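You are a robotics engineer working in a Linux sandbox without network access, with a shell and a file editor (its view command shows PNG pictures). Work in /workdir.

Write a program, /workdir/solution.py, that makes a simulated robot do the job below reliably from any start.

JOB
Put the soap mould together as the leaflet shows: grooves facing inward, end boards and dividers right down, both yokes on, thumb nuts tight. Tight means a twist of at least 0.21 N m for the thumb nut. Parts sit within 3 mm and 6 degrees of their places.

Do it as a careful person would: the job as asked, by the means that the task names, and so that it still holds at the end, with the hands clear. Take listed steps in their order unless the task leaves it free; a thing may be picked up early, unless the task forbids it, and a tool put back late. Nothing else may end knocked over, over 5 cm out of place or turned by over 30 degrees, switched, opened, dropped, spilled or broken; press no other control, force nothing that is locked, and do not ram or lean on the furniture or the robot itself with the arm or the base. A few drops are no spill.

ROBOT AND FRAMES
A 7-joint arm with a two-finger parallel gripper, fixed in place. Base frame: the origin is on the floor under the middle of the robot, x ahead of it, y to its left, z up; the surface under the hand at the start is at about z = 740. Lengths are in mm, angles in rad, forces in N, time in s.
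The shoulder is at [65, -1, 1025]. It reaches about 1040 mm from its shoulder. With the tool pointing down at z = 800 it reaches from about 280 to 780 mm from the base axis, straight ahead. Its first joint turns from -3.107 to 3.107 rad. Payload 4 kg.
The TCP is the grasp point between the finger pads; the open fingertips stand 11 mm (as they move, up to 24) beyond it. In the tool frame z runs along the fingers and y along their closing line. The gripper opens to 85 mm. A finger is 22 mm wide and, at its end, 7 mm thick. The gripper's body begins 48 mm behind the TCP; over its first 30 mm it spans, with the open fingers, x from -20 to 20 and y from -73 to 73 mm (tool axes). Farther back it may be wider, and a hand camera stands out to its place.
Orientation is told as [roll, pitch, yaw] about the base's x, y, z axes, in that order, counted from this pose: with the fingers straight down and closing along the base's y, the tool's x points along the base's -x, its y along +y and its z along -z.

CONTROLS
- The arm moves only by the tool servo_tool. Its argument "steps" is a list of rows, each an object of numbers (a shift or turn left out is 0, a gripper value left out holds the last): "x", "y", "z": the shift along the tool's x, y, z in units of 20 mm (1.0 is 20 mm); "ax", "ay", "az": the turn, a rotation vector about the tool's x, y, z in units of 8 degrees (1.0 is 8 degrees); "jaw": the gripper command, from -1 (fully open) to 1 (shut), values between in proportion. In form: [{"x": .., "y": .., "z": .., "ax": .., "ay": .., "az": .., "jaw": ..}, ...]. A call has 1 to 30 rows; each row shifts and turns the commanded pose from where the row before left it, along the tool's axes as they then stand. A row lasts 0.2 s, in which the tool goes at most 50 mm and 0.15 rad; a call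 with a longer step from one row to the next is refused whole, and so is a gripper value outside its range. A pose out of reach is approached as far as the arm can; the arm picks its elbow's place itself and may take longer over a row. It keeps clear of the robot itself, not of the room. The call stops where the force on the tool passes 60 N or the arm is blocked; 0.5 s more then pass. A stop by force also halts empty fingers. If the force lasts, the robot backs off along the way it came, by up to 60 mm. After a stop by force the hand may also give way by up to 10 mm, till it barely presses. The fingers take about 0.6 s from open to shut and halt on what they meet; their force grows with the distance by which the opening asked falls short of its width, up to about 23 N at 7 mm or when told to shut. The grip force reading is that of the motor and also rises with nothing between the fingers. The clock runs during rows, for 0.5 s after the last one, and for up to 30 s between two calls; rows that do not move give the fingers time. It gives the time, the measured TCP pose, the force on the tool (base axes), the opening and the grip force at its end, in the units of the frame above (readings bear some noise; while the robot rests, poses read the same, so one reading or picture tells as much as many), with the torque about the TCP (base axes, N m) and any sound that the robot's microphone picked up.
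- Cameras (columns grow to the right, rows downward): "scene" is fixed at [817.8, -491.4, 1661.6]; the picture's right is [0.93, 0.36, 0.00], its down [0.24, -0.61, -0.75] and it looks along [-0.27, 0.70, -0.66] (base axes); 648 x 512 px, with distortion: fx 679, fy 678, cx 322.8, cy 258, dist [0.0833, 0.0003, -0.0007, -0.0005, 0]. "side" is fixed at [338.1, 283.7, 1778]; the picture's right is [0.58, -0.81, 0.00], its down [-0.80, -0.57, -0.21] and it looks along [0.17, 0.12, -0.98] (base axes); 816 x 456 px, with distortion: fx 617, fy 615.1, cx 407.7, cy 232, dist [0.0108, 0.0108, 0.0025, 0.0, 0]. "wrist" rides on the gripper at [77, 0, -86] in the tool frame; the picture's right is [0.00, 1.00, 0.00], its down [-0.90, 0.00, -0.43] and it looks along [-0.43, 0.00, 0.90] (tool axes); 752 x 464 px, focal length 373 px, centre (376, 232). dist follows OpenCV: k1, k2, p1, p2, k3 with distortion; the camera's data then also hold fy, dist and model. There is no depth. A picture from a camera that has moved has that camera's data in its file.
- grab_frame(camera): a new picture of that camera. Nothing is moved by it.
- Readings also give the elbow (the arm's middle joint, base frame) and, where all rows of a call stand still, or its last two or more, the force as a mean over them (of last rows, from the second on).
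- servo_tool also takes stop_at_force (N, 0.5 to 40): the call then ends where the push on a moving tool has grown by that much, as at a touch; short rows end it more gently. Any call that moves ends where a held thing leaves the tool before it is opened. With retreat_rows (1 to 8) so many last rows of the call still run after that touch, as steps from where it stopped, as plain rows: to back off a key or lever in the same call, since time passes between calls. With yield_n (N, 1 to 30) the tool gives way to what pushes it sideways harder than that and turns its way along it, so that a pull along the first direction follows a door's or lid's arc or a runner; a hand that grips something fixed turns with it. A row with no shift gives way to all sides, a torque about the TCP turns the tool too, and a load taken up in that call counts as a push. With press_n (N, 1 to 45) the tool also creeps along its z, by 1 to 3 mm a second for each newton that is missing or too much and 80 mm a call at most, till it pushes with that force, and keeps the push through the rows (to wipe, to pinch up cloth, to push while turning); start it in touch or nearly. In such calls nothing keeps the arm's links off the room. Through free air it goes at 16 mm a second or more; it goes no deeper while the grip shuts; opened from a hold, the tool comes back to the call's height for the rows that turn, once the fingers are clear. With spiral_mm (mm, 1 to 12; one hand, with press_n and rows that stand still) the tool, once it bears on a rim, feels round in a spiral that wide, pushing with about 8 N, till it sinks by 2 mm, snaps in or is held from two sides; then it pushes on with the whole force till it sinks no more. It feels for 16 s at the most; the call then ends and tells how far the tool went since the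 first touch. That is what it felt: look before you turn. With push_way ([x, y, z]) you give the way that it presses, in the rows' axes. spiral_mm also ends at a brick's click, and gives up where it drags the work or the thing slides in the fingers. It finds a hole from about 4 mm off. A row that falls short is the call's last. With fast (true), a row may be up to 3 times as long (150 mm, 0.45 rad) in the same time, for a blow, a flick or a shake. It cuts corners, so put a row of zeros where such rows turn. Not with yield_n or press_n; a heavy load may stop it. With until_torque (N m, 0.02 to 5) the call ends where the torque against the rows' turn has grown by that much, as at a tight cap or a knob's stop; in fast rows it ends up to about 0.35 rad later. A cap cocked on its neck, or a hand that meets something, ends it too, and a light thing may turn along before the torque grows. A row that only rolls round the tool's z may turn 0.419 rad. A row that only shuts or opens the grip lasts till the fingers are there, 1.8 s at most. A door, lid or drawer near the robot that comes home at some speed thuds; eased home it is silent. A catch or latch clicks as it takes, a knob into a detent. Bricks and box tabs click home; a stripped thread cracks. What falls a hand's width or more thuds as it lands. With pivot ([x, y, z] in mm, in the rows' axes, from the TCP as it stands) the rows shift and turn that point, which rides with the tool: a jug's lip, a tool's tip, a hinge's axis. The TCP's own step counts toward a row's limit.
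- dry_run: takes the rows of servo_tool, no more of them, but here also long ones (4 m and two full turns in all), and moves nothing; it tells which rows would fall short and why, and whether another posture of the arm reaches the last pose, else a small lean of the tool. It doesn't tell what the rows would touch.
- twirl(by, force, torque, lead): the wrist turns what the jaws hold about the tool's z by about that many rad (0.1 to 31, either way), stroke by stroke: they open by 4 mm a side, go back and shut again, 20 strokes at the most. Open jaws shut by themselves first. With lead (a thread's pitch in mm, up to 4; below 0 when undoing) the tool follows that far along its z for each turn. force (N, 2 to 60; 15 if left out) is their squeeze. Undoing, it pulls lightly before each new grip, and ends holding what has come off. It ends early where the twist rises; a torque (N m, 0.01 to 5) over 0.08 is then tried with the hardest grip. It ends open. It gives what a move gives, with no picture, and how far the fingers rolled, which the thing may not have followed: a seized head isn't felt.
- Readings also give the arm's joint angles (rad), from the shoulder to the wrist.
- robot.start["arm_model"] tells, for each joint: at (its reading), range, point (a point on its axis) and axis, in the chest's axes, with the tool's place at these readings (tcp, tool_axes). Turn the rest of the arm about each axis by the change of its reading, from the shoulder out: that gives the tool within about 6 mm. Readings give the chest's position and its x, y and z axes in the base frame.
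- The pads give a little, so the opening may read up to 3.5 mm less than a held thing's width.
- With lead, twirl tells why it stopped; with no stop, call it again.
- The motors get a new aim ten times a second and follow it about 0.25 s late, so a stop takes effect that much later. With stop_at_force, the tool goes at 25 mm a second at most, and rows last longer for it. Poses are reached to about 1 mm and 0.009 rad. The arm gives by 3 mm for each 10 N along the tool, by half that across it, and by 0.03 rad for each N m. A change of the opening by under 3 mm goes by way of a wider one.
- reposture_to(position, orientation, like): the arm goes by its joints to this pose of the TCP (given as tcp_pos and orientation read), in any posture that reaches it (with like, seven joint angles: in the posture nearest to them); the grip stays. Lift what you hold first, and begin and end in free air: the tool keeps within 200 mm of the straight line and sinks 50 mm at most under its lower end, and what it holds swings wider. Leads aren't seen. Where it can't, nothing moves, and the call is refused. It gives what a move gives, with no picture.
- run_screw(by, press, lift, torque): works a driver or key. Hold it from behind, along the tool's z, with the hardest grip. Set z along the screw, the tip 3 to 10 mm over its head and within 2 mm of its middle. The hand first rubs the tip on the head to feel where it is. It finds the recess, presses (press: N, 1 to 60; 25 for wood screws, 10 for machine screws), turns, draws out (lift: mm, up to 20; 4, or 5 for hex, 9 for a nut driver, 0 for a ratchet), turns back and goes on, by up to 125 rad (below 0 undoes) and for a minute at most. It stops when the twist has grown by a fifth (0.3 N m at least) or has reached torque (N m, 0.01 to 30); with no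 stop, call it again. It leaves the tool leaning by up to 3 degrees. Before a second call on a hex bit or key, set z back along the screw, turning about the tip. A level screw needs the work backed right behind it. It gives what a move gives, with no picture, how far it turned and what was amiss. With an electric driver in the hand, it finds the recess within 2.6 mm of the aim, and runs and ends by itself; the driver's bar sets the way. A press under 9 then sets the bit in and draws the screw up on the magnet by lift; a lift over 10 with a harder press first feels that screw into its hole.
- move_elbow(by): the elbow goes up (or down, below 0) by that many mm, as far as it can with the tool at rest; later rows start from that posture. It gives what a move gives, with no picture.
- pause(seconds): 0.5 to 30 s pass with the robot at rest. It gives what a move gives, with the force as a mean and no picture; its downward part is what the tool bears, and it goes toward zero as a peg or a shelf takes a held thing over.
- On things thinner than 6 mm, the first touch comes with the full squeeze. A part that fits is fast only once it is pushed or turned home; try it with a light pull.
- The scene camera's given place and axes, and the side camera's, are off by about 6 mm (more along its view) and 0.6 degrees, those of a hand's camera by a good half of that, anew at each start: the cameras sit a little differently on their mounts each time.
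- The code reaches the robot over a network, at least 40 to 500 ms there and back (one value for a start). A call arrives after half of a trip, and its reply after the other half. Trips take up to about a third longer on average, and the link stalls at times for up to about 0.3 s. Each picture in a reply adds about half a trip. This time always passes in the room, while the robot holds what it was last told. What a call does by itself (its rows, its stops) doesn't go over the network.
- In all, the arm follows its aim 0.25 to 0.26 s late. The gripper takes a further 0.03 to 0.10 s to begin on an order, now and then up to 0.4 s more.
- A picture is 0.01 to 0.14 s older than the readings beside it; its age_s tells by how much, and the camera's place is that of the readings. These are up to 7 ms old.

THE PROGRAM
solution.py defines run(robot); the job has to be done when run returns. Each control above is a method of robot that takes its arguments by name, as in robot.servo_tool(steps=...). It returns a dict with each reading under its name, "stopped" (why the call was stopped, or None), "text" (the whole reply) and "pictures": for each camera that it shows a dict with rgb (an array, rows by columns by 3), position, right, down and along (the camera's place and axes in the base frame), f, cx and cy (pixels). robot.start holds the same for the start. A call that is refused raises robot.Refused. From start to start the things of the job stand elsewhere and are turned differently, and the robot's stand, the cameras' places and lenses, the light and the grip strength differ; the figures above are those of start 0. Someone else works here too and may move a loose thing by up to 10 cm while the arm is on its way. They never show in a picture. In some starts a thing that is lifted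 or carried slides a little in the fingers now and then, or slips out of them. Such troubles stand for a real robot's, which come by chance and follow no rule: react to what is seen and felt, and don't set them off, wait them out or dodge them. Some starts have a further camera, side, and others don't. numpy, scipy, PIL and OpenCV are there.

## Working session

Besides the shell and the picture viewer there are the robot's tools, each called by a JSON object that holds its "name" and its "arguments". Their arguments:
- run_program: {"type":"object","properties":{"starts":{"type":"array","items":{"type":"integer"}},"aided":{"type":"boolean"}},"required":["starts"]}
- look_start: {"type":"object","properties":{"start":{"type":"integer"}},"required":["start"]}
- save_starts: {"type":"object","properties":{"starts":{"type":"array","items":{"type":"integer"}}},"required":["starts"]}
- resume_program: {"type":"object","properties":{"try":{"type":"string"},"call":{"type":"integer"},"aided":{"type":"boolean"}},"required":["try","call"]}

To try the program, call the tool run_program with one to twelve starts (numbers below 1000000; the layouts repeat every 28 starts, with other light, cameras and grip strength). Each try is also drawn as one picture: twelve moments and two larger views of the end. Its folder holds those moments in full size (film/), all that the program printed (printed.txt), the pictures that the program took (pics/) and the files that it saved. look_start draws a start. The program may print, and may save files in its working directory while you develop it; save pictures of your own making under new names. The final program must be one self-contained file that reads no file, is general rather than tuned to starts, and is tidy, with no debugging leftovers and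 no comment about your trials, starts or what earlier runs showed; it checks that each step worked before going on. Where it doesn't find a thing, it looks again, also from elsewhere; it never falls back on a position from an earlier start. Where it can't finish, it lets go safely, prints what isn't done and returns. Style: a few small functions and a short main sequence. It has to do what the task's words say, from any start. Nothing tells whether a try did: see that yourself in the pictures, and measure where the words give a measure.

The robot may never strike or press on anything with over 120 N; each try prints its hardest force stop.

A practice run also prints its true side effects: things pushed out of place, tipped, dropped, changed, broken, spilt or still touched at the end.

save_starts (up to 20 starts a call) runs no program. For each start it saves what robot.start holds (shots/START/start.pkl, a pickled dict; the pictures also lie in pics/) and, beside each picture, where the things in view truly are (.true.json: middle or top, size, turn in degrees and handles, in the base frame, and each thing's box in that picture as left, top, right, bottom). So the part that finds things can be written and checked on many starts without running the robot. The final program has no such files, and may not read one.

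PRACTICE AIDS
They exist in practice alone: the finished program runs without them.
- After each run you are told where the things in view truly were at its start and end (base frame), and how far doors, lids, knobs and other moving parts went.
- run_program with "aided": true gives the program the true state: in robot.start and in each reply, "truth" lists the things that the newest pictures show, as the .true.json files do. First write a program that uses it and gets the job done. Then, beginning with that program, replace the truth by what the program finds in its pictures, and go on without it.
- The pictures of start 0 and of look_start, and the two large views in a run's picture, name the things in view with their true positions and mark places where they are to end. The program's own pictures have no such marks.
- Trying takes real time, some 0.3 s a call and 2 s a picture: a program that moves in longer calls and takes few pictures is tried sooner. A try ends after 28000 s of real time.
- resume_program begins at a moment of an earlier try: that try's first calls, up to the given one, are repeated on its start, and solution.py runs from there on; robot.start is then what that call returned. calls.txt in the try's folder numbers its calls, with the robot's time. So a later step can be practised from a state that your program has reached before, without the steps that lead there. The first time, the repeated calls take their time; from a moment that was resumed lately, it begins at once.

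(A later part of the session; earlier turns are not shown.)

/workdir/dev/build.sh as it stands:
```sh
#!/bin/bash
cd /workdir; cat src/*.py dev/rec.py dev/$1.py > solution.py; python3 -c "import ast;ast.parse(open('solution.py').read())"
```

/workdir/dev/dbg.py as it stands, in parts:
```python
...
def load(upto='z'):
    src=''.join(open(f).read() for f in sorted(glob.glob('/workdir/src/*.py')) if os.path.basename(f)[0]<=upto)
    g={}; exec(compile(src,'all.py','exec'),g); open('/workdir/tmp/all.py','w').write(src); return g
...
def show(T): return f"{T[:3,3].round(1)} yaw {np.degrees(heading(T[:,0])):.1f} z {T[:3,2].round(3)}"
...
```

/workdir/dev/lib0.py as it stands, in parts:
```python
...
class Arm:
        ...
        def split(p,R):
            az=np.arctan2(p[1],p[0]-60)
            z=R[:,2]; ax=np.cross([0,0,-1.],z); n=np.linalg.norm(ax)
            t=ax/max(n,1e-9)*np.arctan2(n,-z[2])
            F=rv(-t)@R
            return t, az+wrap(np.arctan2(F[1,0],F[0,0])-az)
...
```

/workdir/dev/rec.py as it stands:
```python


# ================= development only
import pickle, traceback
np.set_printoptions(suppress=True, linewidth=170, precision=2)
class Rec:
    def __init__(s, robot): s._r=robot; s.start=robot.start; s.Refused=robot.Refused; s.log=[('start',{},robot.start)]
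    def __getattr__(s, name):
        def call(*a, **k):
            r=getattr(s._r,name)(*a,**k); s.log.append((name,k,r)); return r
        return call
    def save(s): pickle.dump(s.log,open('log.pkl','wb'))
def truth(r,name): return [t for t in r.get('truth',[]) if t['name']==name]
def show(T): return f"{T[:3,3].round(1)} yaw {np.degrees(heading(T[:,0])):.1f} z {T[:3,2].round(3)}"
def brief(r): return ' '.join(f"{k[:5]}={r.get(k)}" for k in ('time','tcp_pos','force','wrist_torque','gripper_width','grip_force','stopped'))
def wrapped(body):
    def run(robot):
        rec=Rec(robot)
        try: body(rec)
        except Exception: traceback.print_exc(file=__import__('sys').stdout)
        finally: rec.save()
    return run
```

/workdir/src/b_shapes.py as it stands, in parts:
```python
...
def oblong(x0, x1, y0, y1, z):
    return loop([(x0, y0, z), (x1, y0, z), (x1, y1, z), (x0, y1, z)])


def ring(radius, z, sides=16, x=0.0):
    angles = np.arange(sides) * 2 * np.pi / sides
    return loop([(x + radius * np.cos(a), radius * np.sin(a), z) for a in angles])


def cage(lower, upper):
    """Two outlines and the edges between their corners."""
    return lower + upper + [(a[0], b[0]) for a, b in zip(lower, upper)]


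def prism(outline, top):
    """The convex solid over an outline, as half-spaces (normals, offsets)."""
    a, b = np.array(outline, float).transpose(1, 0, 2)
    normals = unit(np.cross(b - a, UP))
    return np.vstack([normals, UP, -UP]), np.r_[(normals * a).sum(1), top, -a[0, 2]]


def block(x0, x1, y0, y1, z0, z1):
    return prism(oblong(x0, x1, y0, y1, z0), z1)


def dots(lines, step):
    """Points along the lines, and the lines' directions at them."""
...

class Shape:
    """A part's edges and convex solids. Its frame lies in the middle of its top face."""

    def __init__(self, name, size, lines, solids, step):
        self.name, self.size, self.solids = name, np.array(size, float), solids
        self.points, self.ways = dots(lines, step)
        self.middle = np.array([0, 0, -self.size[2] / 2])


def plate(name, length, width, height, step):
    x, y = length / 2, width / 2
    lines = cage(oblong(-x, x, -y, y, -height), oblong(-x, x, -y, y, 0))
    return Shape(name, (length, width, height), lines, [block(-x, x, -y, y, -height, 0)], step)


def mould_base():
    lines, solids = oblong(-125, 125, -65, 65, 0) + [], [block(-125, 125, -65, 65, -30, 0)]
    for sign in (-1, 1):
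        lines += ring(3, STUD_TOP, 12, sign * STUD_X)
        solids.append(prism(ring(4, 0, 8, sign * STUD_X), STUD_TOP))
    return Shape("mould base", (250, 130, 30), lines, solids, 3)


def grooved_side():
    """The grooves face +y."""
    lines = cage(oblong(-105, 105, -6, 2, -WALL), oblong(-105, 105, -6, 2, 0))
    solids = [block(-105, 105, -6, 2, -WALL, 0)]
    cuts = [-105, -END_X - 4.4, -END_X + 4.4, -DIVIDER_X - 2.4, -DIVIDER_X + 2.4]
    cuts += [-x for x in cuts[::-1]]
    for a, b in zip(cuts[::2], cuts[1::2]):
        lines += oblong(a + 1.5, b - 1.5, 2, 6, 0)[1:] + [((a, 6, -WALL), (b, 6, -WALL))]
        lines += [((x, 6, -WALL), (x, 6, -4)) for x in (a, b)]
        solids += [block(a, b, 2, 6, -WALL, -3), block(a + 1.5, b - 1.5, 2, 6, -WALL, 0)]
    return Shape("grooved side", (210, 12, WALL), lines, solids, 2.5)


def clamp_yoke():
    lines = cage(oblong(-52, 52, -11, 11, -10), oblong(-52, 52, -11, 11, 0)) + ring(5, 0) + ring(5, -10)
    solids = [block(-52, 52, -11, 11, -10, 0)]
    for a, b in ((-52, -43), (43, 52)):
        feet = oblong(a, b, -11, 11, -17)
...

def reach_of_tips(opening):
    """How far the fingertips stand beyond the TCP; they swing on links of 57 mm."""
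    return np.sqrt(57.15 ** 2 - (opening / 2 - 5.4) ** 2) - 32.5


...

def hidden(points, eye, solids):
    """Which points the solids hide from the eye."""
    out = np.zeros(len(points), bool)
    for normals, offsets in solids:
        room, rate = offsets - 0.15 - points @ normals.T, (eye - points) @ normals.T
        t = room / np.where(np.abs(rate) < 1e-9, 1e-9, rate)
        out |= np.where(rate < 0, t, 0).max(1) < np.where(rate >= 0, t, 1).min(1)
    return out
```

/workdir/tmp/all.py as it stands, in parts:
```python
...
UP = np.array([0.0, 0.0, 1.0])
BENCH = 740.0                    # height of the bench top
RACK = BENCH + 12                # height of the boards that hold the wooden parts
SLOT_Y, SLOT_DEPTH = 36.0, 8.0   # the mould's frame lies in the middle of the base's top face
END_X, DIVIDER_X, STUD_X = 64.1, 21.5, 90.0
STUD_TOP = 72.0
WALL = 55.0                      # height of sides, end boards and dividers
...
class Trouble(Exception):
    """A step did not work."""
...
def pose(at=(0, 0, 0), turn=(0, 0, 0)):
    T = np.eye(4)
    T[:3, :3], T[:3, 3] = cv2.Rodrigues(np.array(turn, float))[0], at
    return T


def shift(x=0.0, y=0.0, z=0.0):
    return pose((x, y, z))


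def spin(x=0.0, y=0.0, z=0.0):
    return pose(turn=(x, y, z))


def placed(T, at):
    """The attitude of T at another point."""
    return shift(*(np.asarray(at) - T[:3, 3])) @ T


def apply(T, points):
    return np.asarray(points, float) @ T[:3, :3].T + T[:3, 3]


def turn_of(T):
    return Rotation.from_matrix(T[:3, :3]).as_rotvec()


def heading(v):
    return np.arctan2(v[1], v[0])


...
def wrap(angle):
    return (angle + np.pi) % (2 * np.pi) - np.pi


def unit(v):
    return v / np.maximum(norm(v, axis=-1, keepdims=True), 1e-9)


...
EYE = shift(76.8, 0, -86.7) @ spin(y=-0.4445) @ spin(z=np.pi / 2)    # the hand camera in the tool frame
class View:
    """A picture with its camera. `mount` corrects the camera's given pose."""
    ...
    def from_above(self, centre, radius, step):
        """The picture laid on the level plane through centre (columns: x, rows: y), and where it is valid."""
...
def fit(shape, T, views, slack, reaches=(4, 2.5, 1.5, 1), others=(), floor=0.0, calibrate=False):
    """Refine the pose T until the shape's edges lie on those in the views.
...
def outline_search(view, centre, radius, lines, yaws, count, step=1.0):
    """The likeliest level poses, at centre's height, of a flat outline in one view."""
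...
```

View /workdir/tmp/m.png

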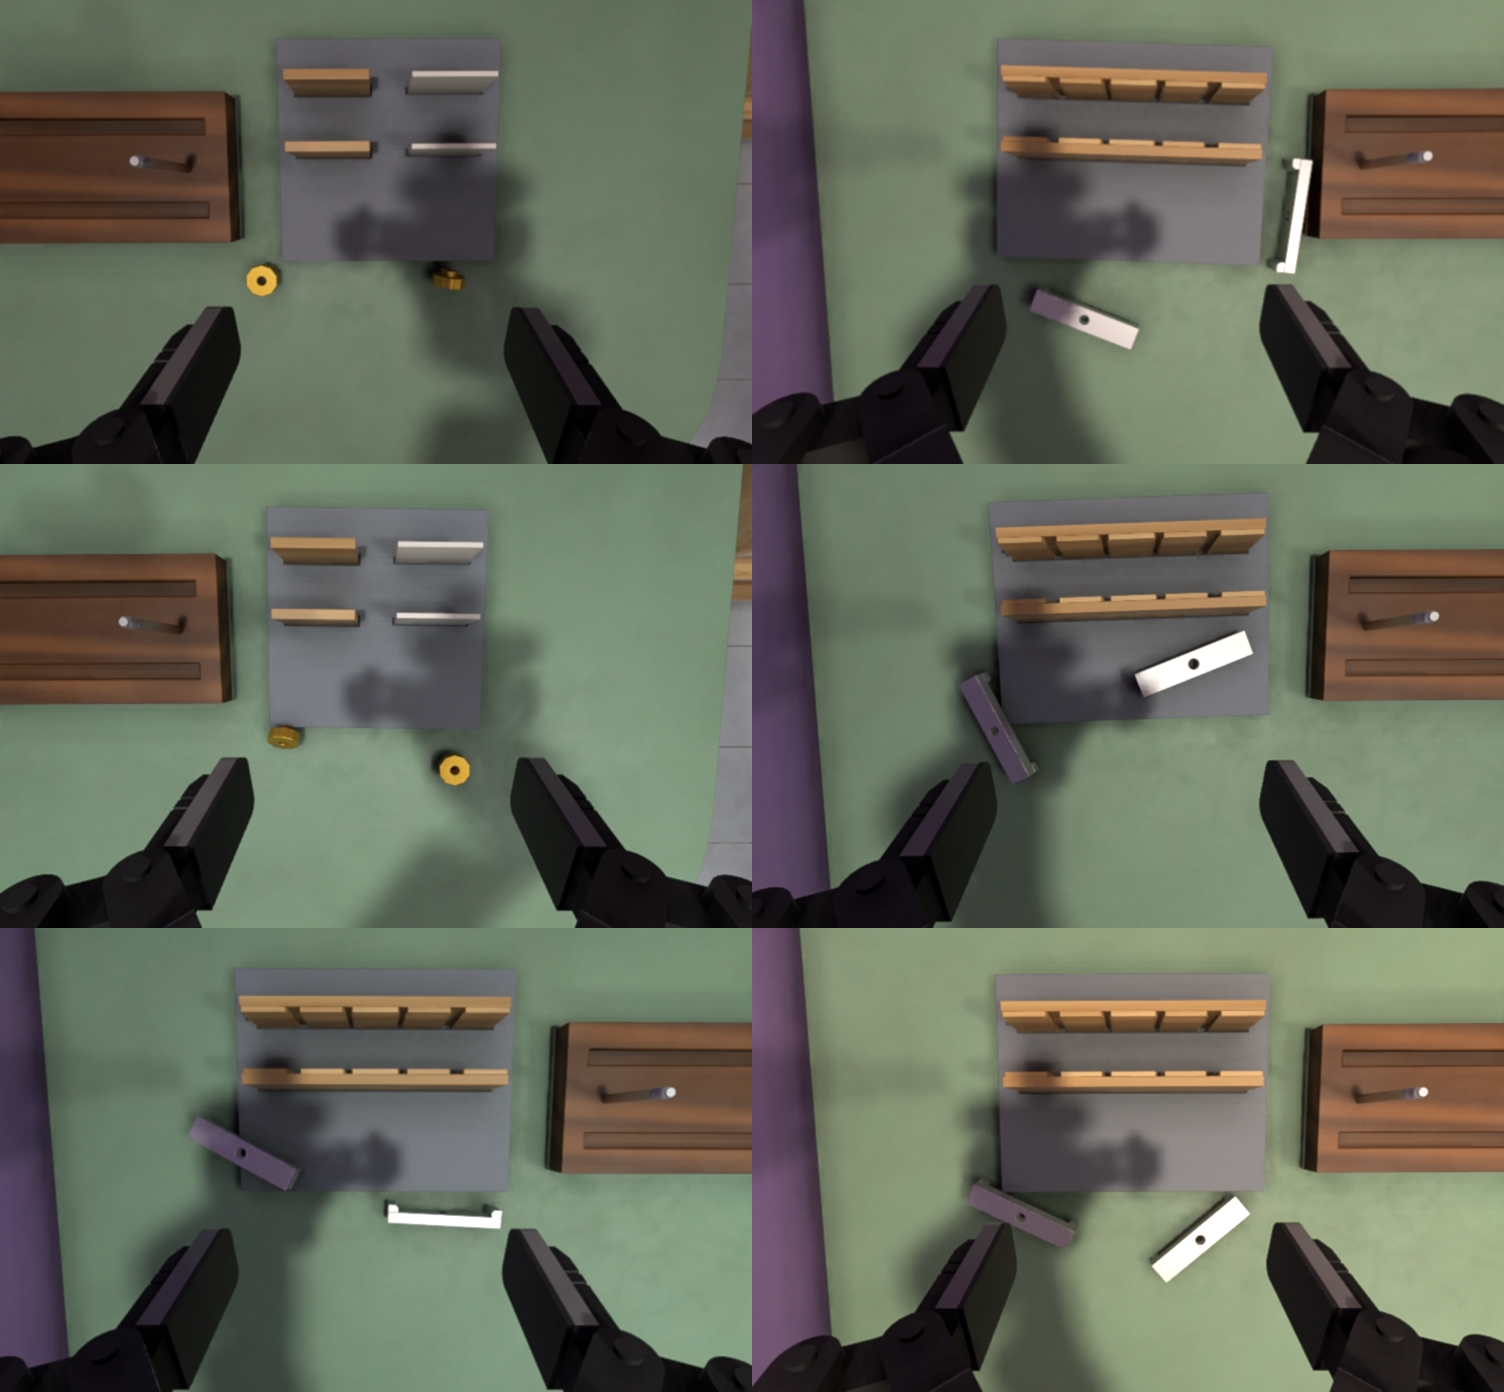

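```bash
cd /workdir; cp -r src tmp/src_v1; python3 - <<'EOF'
import re
a=open('src/b_shapes.py').read()
i=a.index('class Shape:'); j=a.index('def reach_of_tips')
new='''class Shape:
    """A thing's edges and convex solids. Its frame lies in the middle of its top face, x along its length."""

    def __init__(self, name, size, lines, solids, step, pinch=0.0, folds=2):
        self.name, self.size, self.solids = name, np.array(size, float), solids
        self.points, self.ways = dots(lines, step)
        self.middle = np.array([0, 0, -self.size[2] / 2])
        self.pinch = pinch                                                # how far under the top it is held
        self.alike = [spin(z=2 * np.pi * k / folds) for k in range(folds)]    # turns that leave it as it is


def plate(name, length, width, height, step, pinch=0.0):
    x, y = length / 2, width / 2
    lines = cage(oblong(-x, x, -y, y, -height), oblong(-x, x, -y, y, 0))
    return Shape(name, (length, width, height), lines, [block(-x, x, -y, y, -height, 0)], step, pinch)


def mould_base():
    lines, solids = oblong(-125, 125, -65, 65, 0), [block(-125, 125, -65, 65, -30, 0)]
    for sign in (-1, 1):
        lines += ring(3, STUD_TOP, 12, sign * STUD_X)
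        solids.append(prism(ring(4, 0, 8, sign * STUD_X), STUD_TOP))
    return Shape("mould base", (250, 130, 30), lines, solids, 3)


def grooved_side():
    """The grooves face +y."""
    lines = cage(oblong(-105, 105, -6, 2, -WALL), oblong(-105, 105, -6, 2, 0))
    solids = [block(-105, 105, -6, 2, -WALL, 0)]
    cuts = [-105, -END_X - 4.4, -END_X + 4.4, -DIVIDER_X - 2.4, -DIVIDER_X + 2.4]
    cuts += [-x for x in cuts[::-1]]
    for a, b in zip(cuts[::2], cuts[1::2]):
        lines += oblong(a + 1.5, b - 1.5, 2, 6, 0)[1:] + [((a, 6, -WALL), (b, 6, -WALL))]
        lines += [((x, 6, -WALL), (x, 6, -4)) for x in (a, b)]
        solids += [block(a, b, 2, 6, -WALL, -3), block(a + 1.5, b - 1.5, 2, 6, -WALL, 0)]
    return Shape("grooved side", (210, 12, WALL), lines, solids, 2.5, pinch=20, folds=1)


def clamp_yoke():
    lines = cage(oblong(-52, 52, -11, 11, -10), oblong(-52, 52, -11, 11, 0)) + ring(5, 0) + ring(5, -10)
    solids = [block(-52, 52, -11, 11, -10, 0)]
    for a, b in ((-52, -43), (43, 52)):
        feet = oblong(a, b, -11, 11, -17)
        lines += feet + [(p, (*p[:2], -10)) for p, _ in feet]
        solids.append(block(a, b, -11, 11, -17, -10))
    return Shape("clamp yoke", (104, 22, 17), lines, solids, 2, pinch=5)


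def thumb_nut():
    lines = cage(ring(15, -11, 10), ring(15, 0, 10)) + ring(4.5, 0) + ring(8, -15) + ring(4.5, -15)
    solids = [prism(ring(15, -11, 10), 0), prism(ring(8, -15), -11)]
    return Shape("thumb nut", (30, 28.5, 15), lines, solids, 1.5, pinch=5, folds=10)


BASE, SIDE, YOKE, NUT = mould_base(), grooved_side(), clamp_yoke(), thumb_nut()
END, DIVIDER = plate("end board", 67, 8, WALL, 1.5, 7), plate("divider", 67, 4, WALL, 1.5, 18)
LONG_RACK, SQUARE_RACK = plate("rack", 250, 200, 12, 4), plate("rack", 200, 200, 12, 4)


'''
a=a[:i]+new+a[j:]
a=a.replace('''def hidden(''','''def hand_points(opening):
    """Points on the outside of the fingers, the gripper and its camera, in the tool frame."""
    tip, y, wide = reach_of_tips(opening), opening / 2, 62 + opening / 8
    cuts = [(11, y, y + 7.5, tip - d) for d in (0, 4, 8)] + [(13, y, y + 12, tip - d) for d in range(14, 40, 5)]
    cuts += [(19, y, y + 26, tip - 48), (20, y, y + 34, tip - 60), (20, 0, wide, -65), (38, 0, wide, -90)]
    half = dots([line for x, a, b, z in cuts for line in oblong(-x, x, a, b, z)], 4)[0]
    half = np.vstack([half, [(x, b, tip) for x in (-11, 11) for b in (y, y + 7.5)]])
    camera = dots(oblong(50, 105, -48, 48, -72) + ring(48, -150) + ring(50, -300), 10)[0]
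    return np.vstack([half, half * [1, -1, 1], camera])


def clearance(points, things):
    """About how far the points stay from the bench and from the things (shape, pose)."""
    room = points[:, 2].min() - BENCH
    for shape, T in things:
        local = apply(inv(T), points)
        room = min([room] + [(local @ normals.T - offsets).max(1).min() for normals, offsets in shape.solids])
    return room


def hidden(''')
open('src/b_shapes.py','w').write(a)
EOF
cat > src/d_arm.py <<'EOF'
# ---------------------------------------------------------------- the arm

SHOULDER = np.array([60.0, 0.0, 1025.0])
UPPER_ARM, FOREARM, WRIST = 420.8, 314.4, 309.5
STRETCH = 722.0                  # from the shoulder to the wrist at most
DOWN = spin(y=np.pi)             # the tool's attitude at orientation [0, 0, 0]
CLEAR = BENCH + 115              # the mould and its parts are lower than this


def hand_pose(at, side, lean=0.0):
    """Fingers down at a point, the camera toward the heading `side`, the wrist leaning away from it."""
    return pose(at, (0, 0, side + np.pi)) @ DOWN @ spin(y=lean)


def bearing(at):
    return heading(np.asarray(at)[:2] - SHOULDER[:2])


def stretch_and_bend(T):
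    """The distance from the shoulder to the wrist, and the wrist's bend with the elbow up."""
    arm = T[:3, 3] - WRIST * T[:3, 2] - SHOULDER
    stretch = norm(arm)
    cos = min(1.0, (stretch ** 2 + FOREARM ** 2 - UPPER_ARM ** 2) / (2 * FOREARM * stretch))
    forearm = cos * arm / stretch - np.sqrt(1 - cos ** 2) * unit(UP - arm[2] * arm / stretch ** 2)
    return stretch, np.arccos(np.clip(forearm @ T[:3, 2], -1, 1))


def within_reach(T):
    """T, drawn toward the robot as far as need be."""
    while stretch_and_bend(T)[0] > STRETCH and norm((T[:3, 3] - SHOULDER)[:2]) > 300:
        T = shift(*(3 * unit((SHOULDER - T[:3, 3]) * [1, 1, 0]))) @ T
    return T


def swing_and_roll(T):
    """The tool's lean from straight down, and its camera's heading counted from straight away from the robot."""
    axis = np.array([T[1, 2], -T[0, 2], 0])
    swing = unit(axis) * np.arctan2(norm(axis), -T[2, 2])
    return swing, wrap(heading(spin(*-swing) @ T[:, 0]) - bearing(T[:3, 3]))


def strain(T):
    """How awkward a pose of the tool is for the arm; infinite where it can't be had."""
    (swing, roll), (stretch, bend) = swing_and_roll(T), stretch_and_bend(shift(z=30) @ T)
    if stretch > STRETCH or not 0.3 < bend < 1.95 or abs(roll) > 2.5 or norm(swing) > 1.05:
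        return np.inf
    return 5 * swing @ swing + 0.15 * roll ** 2 + max(0.0, stretch + 20 - STRETCH) / 20


def path_rows(start, goal, stride):
    """Rows along a straight line, eased at both ends. The camera never swings past the last joint's stop."""
    (swing0, roll0), (swing1, roll1) = swing_and_roll(start), swing_and_roll(goal)
    way, side = goal[:3, 3] - start[:3, 3], bearing(start[:3, 3]) + roll0
    roll = wrap(bearing(goal[:3, 3]) - bearing(start[:3, 3])) + roll1 - roll0
    count = int(max(norm(way) / stride, (abs(roll) + norm(swing1 - swing0)) / min(0.14, stride / 100))) + 1
    shares = np.r_[0.3, 0.7, np.ones(count - 1), 0.7, 0.3] if count > 1 else np.ones(1)
    rows, last = [], start
    for s in np.cumsum(shares) / shares.sum():
        T = pose(start[:3, 3] + s * way, swing0 + s * (swing1 - swing0)) @ hand_pose((0, 0, 0), side + s * roll)
        step, last = inv(last) @ T, T
        values = np.r_[step[:3, 3] / 20, turn_of(step) / np.radians(8)]
        rows.append(dict(zip(("x", "y", "z", "ax", "ay", "az"), map(float, values))))
    return rows


class Arm:
    """The robot, with its last reading, its commanded pose, its camera's mount and what it holds."""

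    def __init__(self, robot):
        self.robot, self.mount = robot, np.eye(4)
        self.load, self.held, self.grip_width = None, np.eye(4), 0.0    # held: the load's pose in the tool frame
        self.take(robot.start, halted=True)

    def take(self, reading, halted=False):
        self.reading, self.opening = reading, reading["gripper_width"]
        self.tool = pose(reading["tcp_pos"], Rotation.from_euler("xyz", reading["orientation"]).as_rotvec()) @ DOWN
        if halted or reading["stopped"]:
            self.aim = self.tool
        if self.load and (self.opening < self.grip_width - 2.5 or "left the tool" in str(reading["stopped"])):
            name, self.load = self.load.name, None
            raise Trouble("the %s slipped out of the fingers" % name)

    def move(self, goal, stride=45.0, rest=0, **options):
        """Go straight to the goal. Tells whether the arm went the whole way."""
        rows = path_rows(self.aim, goal, stride) + [{"x": 0.0}] * rest
        self.aim = goal
        for first in range(0, len(rows), 30):
            self.take(self.robot.servo_tool(steps=rows[first:first + 30], **options))
            if self.reading["stopped"]:
                return False
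        return True

    def settle(self, goal):
        """Go to a goal nearby and take out what the arm is off by."""
        self.move(goal, 10, rest=1)
        for _ in range(2):
            error = inv(self.tool) @ goal
            if norm(error[:3, 3]) > 0.8 or norm(turn_of(error)) > 0.008:
                self.move(self.aim @ pose(0.6 * error[:3, 3], 0.6 * turn_of(error)), rest=1)

    def grip(self, opening):
        """Set the opening, letting go of any load; 0 shuts with all the force."""
        self.load = None
        self.take(self.robot.servo_tool(steps=[{"jaw": float(np.clip(1 - opening / 42.5, -1, 1))}]))

    def lifted(self, T):
        """T, raised till the hand and its load are clear of everything on the bench."""
        points = [hand_points(self.opening)] + ([apply(self.held, self.load.points)] if self.load else [])
        return shift(z=max(0.0, CLEAR - apply(T, np.vstack(points))[:, 2].min())) @ T

    def travel(self, goal):
        """Go up, across and down to the goal."""
        way = [within_reach(self.lifted(T)) for T in (self.aim, goal)] + [goal]
        for leg, T in enumerate(way):
            if norm(T - self.aim) > 0.01 and not self.move(T, rest=1):
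                raise Trouble("the arm was stopped on its way: %s" % self.reading["stopped"])
            if leg == 1 and abs(self.reading["joint angles"][2]) > 0.7:
                self.take(self.robot.move_elbow(by=300))

    def view(self):
        picture = self.robot.grab_frame(camera="wrist")["pictures"]["wrist"]
        return View(picture, self.mount, self.opening)

    def look(self, target, distance, side, lean=0.0):
        """Take a picture of the target from that far or more, with the camera toward the heading `side`."""
        side = bearing(target) + np.clip(wrap(side - bearing(target)), -2.3, 2.3)
        for lean in np.arange(lean, 0.6, 0.1):
            T = hand_pose((0, 0, 0), side, lean)
            sight = (T @ EYE)[:3, :3] @ unit(np.array([0, -0.1, 1]))
            T = shift(*(target - (T @ EYE)[:3, 3] - distance * sight)) @ T
            T = shift(*(sight * (self.lifted(T) - T)[2, 3] / sight[2])) @ T
            if norm(within_reach(T) - T) < 30 or abs(wrap(side - bearing(target))) > 1.2:
                break
        self.travel(within_reach(T))
        return self.view()


EOF
cat > src/e_find.py <<'EOF'
# ---------------------------------------------------------------- finding things

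def peaks_of(image, grid, least, apart):
    """The grid's points at the image's peaks, highest first."""
    peaks = np.argwhere(image >= np.maximum(cv2.dilate(image, np.ones((apart, apart))), least))
    return [grid[i, j] for i, j in sorted(peaks, key=lambda peak: -image[tuple(peak)])]


def brown_patches(views):
    """Places at the height of the base's top that look brown in the views."""
    total = 0
    for view in views:
        image, valid, grid = view.from_above(np.array([0, 0, BENCH + 30]), 900, 5.0)
        red, green, blue = cv2.split(image)
        brown = np.clip((red / (green + 3) - 1.2) / 0.3, 0, 1) * (green > 0.85 * blue) * valid
        total += np.maximum(cv2.GaussianBlur(brown, (0, 0), 9) - 1.3 * cv2.GaussianBlur(brown, (0, 0), 25), 0)
    return peaks_of(total * (np.abs(norm(grid[..., :2], axis=-1) - 580) < 200), grid, 0.1, 41)


def base_near(arm, place):
    """The base's pose, with y pointing away from the robot, or None. Calibrates the camera's mount on it."""
    views = [arm.look(place, 330, bearing(place), 0.3)]
    slack, yaws = [10, 10, 1, 1e-4, 1e-4, 0.05], np.radians(np.arange(0, 180, 1.5))
    for T in outline_search(views[0], place, 180, oblong(-125, 125, -65, 65, 0), yaws, 1, 2.0):
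        if fit(BASE, T, views, [10, 10, 5, 0.01, 0.01, 0.05], (6, 4, 2, 1))[1] < 0.5:
            return None
        T = T @ spin(z=np.pi * (T[:2, 1] @ T[:2, 3] < 0))
        views += [arm.look(T[:3, 3], 240, heading(T[:, 1]) + turn) for turn in (-np.pi / 2, 0, np.pi / 2)]
        T, score = fit(BASE, T, views, slack, (12, 8, 5, 3, 2, 1, 1), calibrate=True)
        if score > 0.65:
            arm.mount = inv(views[0].given) @ views[0].camera
            return T


def find_base(arm):
    views = [View(picture) for picture in arm.robot.start["pictures"].values()]
    for turn in (0.0, -0.8, 0.8, None):
        for place in brown_patches(views)[:2]:
            T = base_near(arm, place)
            if T is not None:
                return T
        if turn is not None:
            arm.travel(hand_pose(apply(spin(z=turn), [380, 0, BENCH + 350]), turn, 0.6))
            views = [arm.view(), View(arm.robot.grab_frame(camera="scene")["pictures"]["scene"])]
    raise Trouble("the mould base was not found")


def best_fit(shape, guesses, views, slack, reaches, others=()):
    floor = RACK + 1 if shape.size[2] == WALL and guesses[0][2, 2] > 0.9 else 0.0    # its foot is in a slot
    return max((fit(shape, T, views, slack, reaches, others, floor) for T in guesses), key=lambda result: result[1])


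def lying(shape, level, attitude):
    """The pose of a shape in that attitude, with the middle of its box at the level pose."""
    return level @ attitude @ shift(*-shape.middle)


def middle_of(shape, T):
    return apply(T, shape.middle)


def spot(shape, view, centre, others):
    """Likely poses of the shape round about the centre, the best first."""
    found = []
    for attitude, top in RESTS[shape]:
        x, y, z = np.abs(attitude[:3, :3]) @ shape.size / 2
        step = 2.0 if y > 60 else 1.0
        yaws = np.arange(0, np.pi, 1.6 * step / x)
        for level in outline_search(view, np.r_[centre[:2], top], 220, oblong(-x, x, -y, y, 0), yaws, 16, step):
            guesses = [lying(shape, level @ pose((0, 0, -z), (0, 0, turn)), attitude) for turn in (0, np.pi)]
            found.append(best_fit(shape, guesses, [view], [4, 4, 2, 0.01, 0.01, 0.05], (3, 2, 1), others))
    return sorted(found, key=lambda result: -result[1])


def examine(arm, shape, T, others):
    """Look at a part from two sides. Gives its pose and how well it fits."""
    at = middle_of(shape, T)
    views = [arm.look(at, 190, bearing(at) + turn) for turn in (-0.8, 0.8)]
    guesses = [T @ spin(z=turn) for turn in (0, np.pi)]
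    return best_fit(shape, guesses, views, [4, 4, 3, 0.05, 0.05, 0.05], (6, 4, 2, 1), others)


RESTS = {shape: [(np.eye(4), RACK - SLOT_DEPTH + WALL)] for shape in (SIDE, END, DIVIDER)}
STATIONS = [(-280, -50), (270, -50), (0, -170), (-280, -200), (270, -200)]


def find(arm, shape, mould, built):
    """The pose of a loose part of that shape."""
    side = -1 if shape in (SIDE, YOKE) else 1
    for x, y in sorted(STATIONS, key=lambda station: -side * np.sign(station[0])):
        centre = apply(mould, [x, y, 0])
        view = arm.look(centre, 330, heading(mould[:, 1]), 0.3)
        for T, score in spot(shape, view, centre, built)[:3]:
            if score > 0.5 and all(norm(T[:3, 3] - seat[:3, 3]) > 10 for _, seat in built):
                T, score = examine(arm, shape, T, built)
                note("examined", shape.name, show(T), score)
                if score > 0.66:
                    return T
    raise Trouble("no loose %s was found" % shape.name)


EOF
cat > src/f_handle.py <<'EOF'
# ---------------------------------------------------------------- handling parts

def grasps_of(shape):
    """(cost, tool pose in the part's frame) for the grasps across its width that leave its underside free."""
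    tip = reach_of_tips(shape.size[1])
    for side, lean, (over, cost) in itertools.product(np.arange(max(2, len(shape.alike))), np.arange(-0.9, 0.91, 0.1),
                                                      ((8, 0), (5, 0.6), (3, 1.5), (1, 4))):
        heading_ = side * 2 * np.pi / max(2, len(shape.alike))
        yield cost, hand_pose((0, 0, -shape.pinch), heading_, lean) @ shift(z=over - tip)


def choose_grasp(shape, T, seats, built, others):
    """The best (grasp, seat) for taking the part at T to one of the seats, or None."""
    options = []
    for cost, grasp in grasps_of(shape):
        cost += strain(T @ grasp)
        if cost < np.inf:
            seat = min((seat @ turn for seat in seats for turn in shape.alike), key=lambda S: strain(S @ grasp))
            options.append((cost + strain(seat @ grasp), grasp, seat))
    best, choice = np.inf, None
    wide, narrow = hand_points(shape.size[1] + 12), hand_points(shape.size[1] + 3)
    for cost, grasp, seat in sorted(options, key=lambda option: option[0]):
        if cost >= best:
            break
        rooms = np.array([clearance(apply(T @ grasp, wide), built + others),
                          clearance(apply(seat @ grasp, narrow), built)])
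        cost += np.maximum(3 - rooms, 0).sum()
        if rooms.min() > 0 and cost < best:
            best, choice = cost, (grasp, seat)
    return choice


def pick_up(arm, shape, T, grasp, built):
    """Take the part at T, after a last look from close by."""
    width = abs(grasp[:3, 1]) @ shape.size
    arm.travel(T @ grasp @ shift(z=-55))
    slack = [3, 3, 1, 0.01, 0.01, 0.02]
    T, score = best_fit(shape, [T], [arm.view()], slack, (6, 4, 2, 1), built)
    note("  hover", show(T), score)
    if score < 0.5:
        raise Trouble("the %s is not where it was seen" % shape.name)
    arm.grip(width + 12)
    arm.settle(T @ grasp @ shift(z=-shape.pinch - 14))
    if not arm.move(T @ grasp, 5, stop_at_force=6) and norm((T @ grasp - arm.tool)[:3, 3]) > 3:
        arm.move(arm.aim @ shift(z=-40), 20)
        raise Trouble("the fingers met something beside the %s" % shape.name)
    arm.grip(0)
    note("  gripped", brief(arm.reading))
    if not -3.5 < arm.opening - width < 2:
        arm.grip(width + 12)
        arm.move(arm.aim @ shift(z=-40), 20)
        raise Trouble("the fingers missed the %s" % shape.name)
    arm.load, arm.held, arm.grip_width = shape, inv(arm.tool) @ T, arm.opening
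    arm.held = placed(arm.held, arm.held[:3, 3] * [1, 0, 1])
    arm.move(shift(z=20) @ arm.aim, 8)


def check_hold(arm):
    """Measure anew how the load sits between the fingers."""
    guesses = [arm.tool @ shift(z=slide) @ arm.held @ spin(y=turn) for slide in (0, 6) for turn in (0, -0.15, 0.15)]
    T, score = max((fit(arm.load, T, [view], [3, 0.5, 3, 0.003, 0.06, 0.003], (8, 5, 3, 2, 1))
                    for view in [arm.view()] for T in guesses), key=lambda result: result[1])
    change = inv(arm.tool @ arm.held) @ T
    note("  hold", change[:3, 3], turn_of(change) * 100, round(score, 2))
    if score > 0.4:
        arm.held = inv(arm.tool) @ T


def lower_into(arm, seat, depth):
    """Set the load into its seat by feel; it first meets the mould `depth` above the seat."""
    arm.travel(shift(z=depth + 15) @ seat @ inv(arm.held))
    check_hold(arm)
    goal = seat @ inv(arm.held)
    for x, y in ((0, 0), (0, 1.2), (0, -1.2), (1.5, 0), (-1.5, 0), (1.5, 1.5), (-1.5, -1.5), (1.5, -1.5), (-1.5, 1.5)):
        arm.settle(seat @ shift(x, y, depth + 3) @ inv(arm.held))
        for force in (5, 9):
            arm.move(shift(z=goal[2, 3] - 4 - arm.tool[2, 3]) @ arm.aim, 4, stop_at_force=force)
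            gap = arm.tool[2, 3] - goal[2, 3]
            note("  lowered", (x, y), force, (inv(seat) @ arm.tool @ arm.held)[:3, 3], arm.reading["force"])
            if gap < 2.5:
                return
    raise Trouble("the %s does not go in" % arm.load.name)


def let_go(arm):
    arm.grip(arm.grip_width + 5)
    arm.move(arm.aim @ shift(z=-45), 15)


def seated(arm, shape, seat, built):
    """Whether pictures show the part in its seat."""
    arm.grip(85)
    views = [arm.look(seat[:3, 3], 190, bearing(seat[:3, 3]) + turn) for turn in (-0.7, 0.7)]
    T, score = fit(shape, seat, views, [3, 3, 4, 0.05, 0.05, 0.05], (8, 5, 3, 2, 1), built, BENCH + 31)
    error = inv(seat) @ T
    note("  seated", error[:3, 3], turn_of(error) * 100, round(score, 2))
    return score > 0.5 and norm(error[:3, 3]) < 2.5 and norm(turn_of(error)) < 0.08


EOF
cat > dev/ex7.py <<'EOF'
LOG=open('notes.txt','w')
def note(*a): print(*a,file=LOG,flush=True)
def tpose(t): return pose(t['centre'],(0,0,np.radians(t['yaw'])))@shift(z=t['size'][2]/2)
@wrapped
def run(robot):
    arm=Arm(robot); mould=find_base(arm); built=[(BASE,mould)]; note('base',show(mould))
    for shape,S,depth in ((SIDE,shift(0,-SLOT_Y,WALL-SLOT_DEPTH),SLOT_DEPTH),(END,pose((END_X,0,WALL),(0,0,np.pi/2)),WALL-SLOT_DEPTH),(DIVIDER,pose((DIVIDER_X,0,WALL),(0,0,np.pi/2)),WALL-SLOT_DEPTH)):
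        seats=[mould@spin(z=k)@S for k in (0,np.pi)]
        for attempt in range(4):
            if not seats: break
            try:
                arm.grip(85)
                T=find(arm,shape,mould,built)
                grasp,seat=choose_grasp(shape,T,seats,built,[])
                note('  grasp',grasp[:3,3],grasp[:3,2],grasp[:3,0],len(robot.log))
                pick_up(arm,shape,T,grasp,built)
                lower_into(arm,seat,depth); let_go(arm)
                if not seated(arm,shape,seat,built): print('not seated',shape.name)
                built.append((shape,seat)); seats=[s for s in seats if norm((s-seat)[:3,3])>5]
            except Trouble as e:
                print('trouble',e,len(robot.log),brief(arm.reading)); note('TROUBLE',e)
                if arm.load: return
    arm.grip(85); note('survey',len(robot.log)); seen={}
    for u,name in ((-280,'clamp yoke'),(270,'thumb nut')):
        arm.look(apply(mould,[u,-70,0]),330,heading(mould[:,1]),.3)
        for t in truth(robot.log[-1][2],name):
            at=np.array(t['centre'])
            for turn in (-.8,.8): arm.look(at,190,bearing(at)+turn)
    pickle.dump((arm.mount,mould),open('cal.pkl','wb'))
EOF
bash dev/build.sh ex7
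```

```text
(no output)
```

{"name": "run_program", "arguments": {"starts": [1,12], "aided": true}}

```text
start 1: the program ran to its end; ended at 406 s after 217 calls; force stops 0; side effects: none; picture: runs/009_start1/film.png
truly, at the start (base frame, mm): grooved side middle [657.0, 349.0, 771.0], turned -87.0 degrees; end board middle [658.0, -177.0, 771.0], turned -90.0 degrees; divider middle [658.0, -277.0, 771.0], turned -90.0 degrees; clamp yoke middle [518.0, 476.0, 755.0], turned -37.0 degrees; grooved side middle [712.0, 352.0, 771.0], turned 93.0 degrees; end board middle [713.0, -177.0, 771.0], turned -90.0 degrees; divider middle [713.0, -277.0, 771.0], turned -90.0 degrees; clamp yoke middle [605.0, 251.0, 757.0], turned -59.0 degrees; thumb nut middle [540.0, -108.0, 747.0], turned 162.0 degrees; thumb nut middle [542.0, -284.0, 754.0], turned -96.0 degrees; dividers board middle [658.0, -227.0, 746.0], turned -90.0 degrees
truly, at the end (base frame, mm): grooved side middle [607.0, 38.0, 790.0], turned -90.0 degrees; end board middle [643.0, -26.0, 797.0], turned 0.0 degrees; divider middle [644.0, 59.0, 797.0], turned 0.0 degrees; clamp yoke middle [518.0, 476.0, 755.0], turned -37.0 degrees; grooved side middle [679.0, 38.0, 790.0], turned 90.0 degrees; end board middle [644.0, 102.0, 797.0], turned 0.0 degrees; divider middle [643.0, 16.0, 797.0], turned 0.0 degrees; clamp yoke middle [605.0, 251.0, 757.0], turned -59.0 degrees; thumb nut middle [540.0, -108.0, 747.0], turned 162.0 degrees; thumb nut middle [542.0, -284.0, 754.0], turned -96.0 degrees; dividers board middle [655.0, -227.0, 746.0], turned -90.0 degrees; shipping carton back bottom flap middle [571.0, -405.0, 534.0], turned to 0.0 degrees (shut 90.0, open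 0.0); mould base middle [643.0, 38.0, 791.0], turned -90.0 degrees; shipping carton back wall middle [678.0, -405.0, 534.0], turned to 178.0 degrees (shut 90.0, open 0.0); shipping carton back top flap middle [784.0, -405.0, 534.0], turned to 0.0 degrees (shut 90.0, open 0.0)
truly, parts that move: shipping carton back wall turns from 90 (shut) to 0 (open) degrees: 178 at the start, 178 to 178 on the way, 178 at the end; shipping carton back bottom flap turns from 90 (shut) to 0 (open) degrees: 0 at the start, 0 to 0 on the way, 0 at the end; shipping carton back top flap turns from 90 (shut) to 0 (open) degrees: 0 at the start, 0 to 0 on the way, 0 at the end

start 12: the program ran to its end; ended at 482 s after 223 calls; force stops 0; side effects: none; picture: runs/009_start12/film.png
truly, at the start (base frame, mm): grooved side middle [761.0, -168.0, 771.0], turned -136.0 degrees; end board middle [366.0, -524.0, 771.0], turned -137.0 degrees; divider middle [293.0, -593.0, 771.0], turned -137.0 degrees; clamp yoke middle [752.0, -17.0, 752.0], turned 12.0 degrees; grooved side middle [799.0, -208.0, 771.0], turned 44.0 degrees; end board middle [404.0, -564.0, 771.0], turned -137.0 degrees; divider middle [331.0, -633.0, 771.0], turned -137.0 degrees; clamp yoke middle [576.0, -156.0, 748.0], turned -145.0 degrees; thumb nut middle [284.0, -438.0, 747.0], turned 105.0 degrees; thumb nut middle [232.0, -553.0, 759.0], turned 115.0 degrees; dividers board middle [329.0, -559.0, 746.0], turned -137.0 degrees; mould base middle [517.0, -392.0, 791.0], turned -135.0 degrees
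truly, at the end (base frame, mm): grooved side middle [492.0, -367.0, 790.0], turned -135.0 degrees; end board middle [472.0, -438.0, 797.0], turned -45.0 degrees; divider middle [532.0, -378.0, 797.0], turned -45.0 degrees; clamp yoke middle [751.0, -17.0, 752.0], turned 12.0 degrees; grooved side middle [543.0, -418.0, 790.0], turned 45.0 degrees; end board middle [563.0, -348.0, 797.0], turned -45.0 degrees; divider middle [503.0, -408.0, 797.0], turned -45.0 degrees; clamp yoke middle [576.0, -156.0, 748.0], turned -145.0 degrees; thumb nut middle [284.0, -438.0, 747.0], turned 105.0 degrees; thumb nut middle [232.0, -553.0, 759.0], turned 114.0 degrees; dividers board middle [330.0, -559.0, 746.0], turned -137.0 degrees; mould base middle [517.0, -392.0, 791.0], turned -135.0 degrees
```

```bash
cd /workdir; grep -v gripped runs/009_start1/notes.txt | cut -c1-130;  grep -e lowered -e seated -e grasp -e hold runs/009_start12/notes.txt | cut -c1-130; grep gripped runs/009_start*/notes.txt | sed 's/.*force=/force=/' | cut -c1-100
```

```text
base [643.1  38.2 770.3] yaw -90.0 z [ 0. -0.  1.]
examined grooved side [711.7 352.2 798.7] yaw 93.2 z [-0. -0.  1.] 0.8031154494588643
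  grasp [-4.92  0.   -4.1 ] [ 0.3  -0.   -0.96] [ 0.96 -0.    0.3 ] 16
  hover [711.8 352.2 799. ] yaw 93.2 z [-0. -0.  1.] 0.7891957789639691
  hold [ 0.23 -0.39  0.08] [-0.05  1.29 -0.12] 0.7
  lowered (0, 0) 5 [-0.17  0.14  3.07] [-0.3, -0.8, -1.5]
  lowered (0, 0) 9 [ 0.35 -0.08 -0.44] [-0.7, -1.3, 7.4]
  seated [ 0.54  0.85 -0.47] [ 0.1  -0.05  0.03] 0.8
examined grooved side [656.8 349.2 798.6] yaw -86.8 z [ 0. -0.  1.] 0.8038715070189387
  grasp [-0.    0.   -3.35] [ 0. -0. -1.] [-1.  0. -0.] 50
  hover [657.3 348.7 798.5] yaw -86.7 z [-0.  0.  1.] 0.8152654108664775
  hold [-0.32  0.27  0.69] [-0.06  0.06 -0.05] 0.71
  lowered (0, 0) 5 [ 0.51  0.07 -0.09] [1.1, 0.5, 0.8]
  seated [ 0.37 -0.37 -0.33] [-0.6  -0.11  0.18] 0.79
examined end board [ 658.  -176.5  798.8] yaw -90.0 z [ 0.   -0.01  1.  ] 0.7388055956753358
  grasp [ 0.   -0.    9.63] [-0.  0. -1.] [ 1. -0. -0.] 82
  hover [ 658.  -176.6  798.2] yaw -89.9 z [ 0.01 -0.01  1.  ] 0.8567070737321975
  hold [-0.27  0.24  0.18] [ 0.27 -0.7  -0.02] 0.71
  lowered (0, 0) 5 [-0.94 -0.22 -1.04] [0.8, -0.9, 0.4]
  seated [ 0.06  0.   -0.13] [ 2.25 -1.14 -0.18] 0.76
examined end board [ 711.4 -177.1  797.4] yaw 90.3 z [-0.02  0.    1.  ] 0.7897512193296932
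  grasp [-0.    0.    9.63] [ 0. -0. -1.] [-1.  0. -0.] 113
  hover [ 712.1 -176.2  798. ] yaw 89.7 z [-0.01  0.    1.  ] 0.8038517011262993
  hold [-0.66 -0.27  0.18] [-0.06 -0.27  0.26] 0.72
  lowered (0, 0) 5 [-0.56  1.24 -0.9 ] [-0.3, -0.7, 3.6]
  seated [-0.56  1.2   0.13] [-3.28  0.03  0.02] 0.77
examined divider [ 711.7 -276.7  797.7] yaw 90.5 z [-0.02  0.01  1.  ] 0.7924725635676616
  grasp [ 1.65 -0.   -1.53] [-0.1  0.  -1. ] [-1.   0.   0.1] 145
  hover [ 712.2 -276.2  798.1] yaw 90.4 z [-0.02  0.01  1.  ] 0.755400892276266
  hold [-1.3  -0.22  1.11] [-0.1  -0.13  0.08] 0.72
  lowered (0, 0) 5 [-1.04  0.78 -0.02] [-0.4, 0.6, -0.3]
  seated [ 0.03  0.37 -0.23] [-2.32  0.92  0.05] 0.8
examined divider [ 657.  -277.   798.4] yaw -89.7 z [-0.01  0.    1.  ] 0.8112011722990523
  grasp [ 0.   -0.   -1.45] [-0.  0. -1.] [ 1. -0. -0.] 176
  hover [ 657.3 -276.4  798.4] yaw -89.8 z [-0.  0.  1.] 0.887056306730697
  hold [0.14 0.06 0.07] [-0.12  0.07 -0.3 ] 0.72
  lowered (0, 0) 5 [ 0.06 -0.63 -0.76] [-0.8, 0.7, 3.4]
  seated [ 0.7  -0.78 -0.32] [ 2.02 -0.52 -0.36] 0.81
survey 198
  grasp [-6.48  0.   -4.67] [ 0.39 -0.   -0.92] [ 0.92 -0.    0.39] 17
  hold [ 0.51 -0.13  0.28] [ 0.    1.78 -0.04] 0.74
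  lowered (0, 0) 5 [-0.43 -0.61  3.99] [-0.7, -0.9, -1.7]
  lowered (0, 0) 9 [ 0.26 -0.68  0.23] [-2.3, 1.7, 4.7]
  seated [ 0.32  0.1  -0.83] [-0.18 -0.07  0.  ] 0.81
  grasp [ 3.31 -0.   -3.68] [-0.2   0.   -0.98] [-0.98  0.    0.2 ] 48
  hold [-0.17  0.48 -5.99] [0.02 0.42 0.27] 0.77
  lowered (0, 0) 5 [-0.32  0.65 -0.57] [-1.2, -0.7, 0.5]
  seated [-0.55 -0.09 -1.32] [-0.24  0.03  0.15] 0.83
  grasp [-0.    0.    9.63] [ 0. -0. -1.] [-1.  0. -0.] 79
  hold [-0.16  0.38  1.31] [ 0.07 -0.21  0.04] 0.76
  lowered (0, 0) 5 [ 0.03 -0.21 -1.11] [0.7, 0.7, 0.4]
  seated [-0.56 -0.29 -0.57] [-1.83  1.28 -0.25] 0.81
  grasp [-0.    0.    9.63] [ 0. -0. -1.] [-1.  0. -0.] 115
  hold [0.45 0.19 1.62] [ 0.02  0.8  -0.17] 0.72
  lowered (0, 0) 5 [-0.24  0.89 -0.39] [0.2, 0.3, 1.0]
  seated [-0.6   1.36 -0.75] [-5.85  0.36  0.09] 0.8
  grasp [ 0.   -0.   -1.45] [-0.  0. -1.] [ 1. -0. -0.] 147
  hold [ 2.44 -0.02  1.28] [-0.02  5.02 -0.06] 0.67
  lowered (0, 0) 5 [-0.41  0.94  0.89] [-1.2, -0.1, 1.1]
  seated [ 0.48  0.48 -1.08] [ 0.63 -0.77  0.02] 0.84
  grasp [-0.    0.   -1.45] [ 0. -0. -1.] [-1.  0. -0.] 179
  hold [0.36 0.49 0.24] [0.1  0.49 0.02] 0.76
  lowered (0, 0) 5 [ 0.62  0.33 -1.97] [-0.2, -0.2, 3.9]
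  seated [-0.32  0.2  -0.02] [-1.92  0.62  0.32] 0.83
force=[-1.0, -1.2, -0.4] wrist=[0.01, 0.04, -0.02] gripp=12.1 grip_=24.6 stopp=None
force=[-0.6, 0.0, 1.3] wrist=[-0.11, 0.02, -0.04] gripp=11.9 grip_=25.3 stopp=None
force=[0.5, 0.2, -0.5] wrist=[0.0, 0.01, 0.02] gripp=8.3 grip_=25.0 stopp=None
force=[0.3, 0.2, 0.2] wrist=[-0.02, -0.02, 0.02] gripp=7.9 grip_=24.8 stopp=None
force=[0.7, 0.4, 1.2] wrist=[-0.03, 0.03, 0.02] gripp=3.9 grip_=21.1 stopp=None
force=[1.4, -0.8, 0.1] wrist=[0.01, 0.0, 0.03] gripp=4.0 grip_=21.5 stopp=None
force=[-0.2, -0.5, 0.1] wrist=[-0.04, 0.06, -0.03] gripp=12.3 grip_=43.8 stopp=None
force=[1.5, -1.1, 0.0] wrist=[0.0, -0.06, -0.04] gripp=11.9 grip_=43.2 stopp=None
force=[0.9, 0.3, 0.1] wrist=[0.01, 0.03, 0.0] gripp=7.9 grip_=44.1 stopp=None
force=[0.1, -0.4, 0.2] wrist=[0.0, 0.01, -0.02] gripp=8.2 grip_=44.3 stopp=None
force=[0.0, -0.2, 0.3] wrist=[0.0, 0.0, 0.02] gripp=4.1 grip_=39.4 stopp=None
force=[0.7, 0.1, -0.3] wrist=[0.0, 0.0, -0.01] gripp=3.7 grip_=39.9 stopp=None
```

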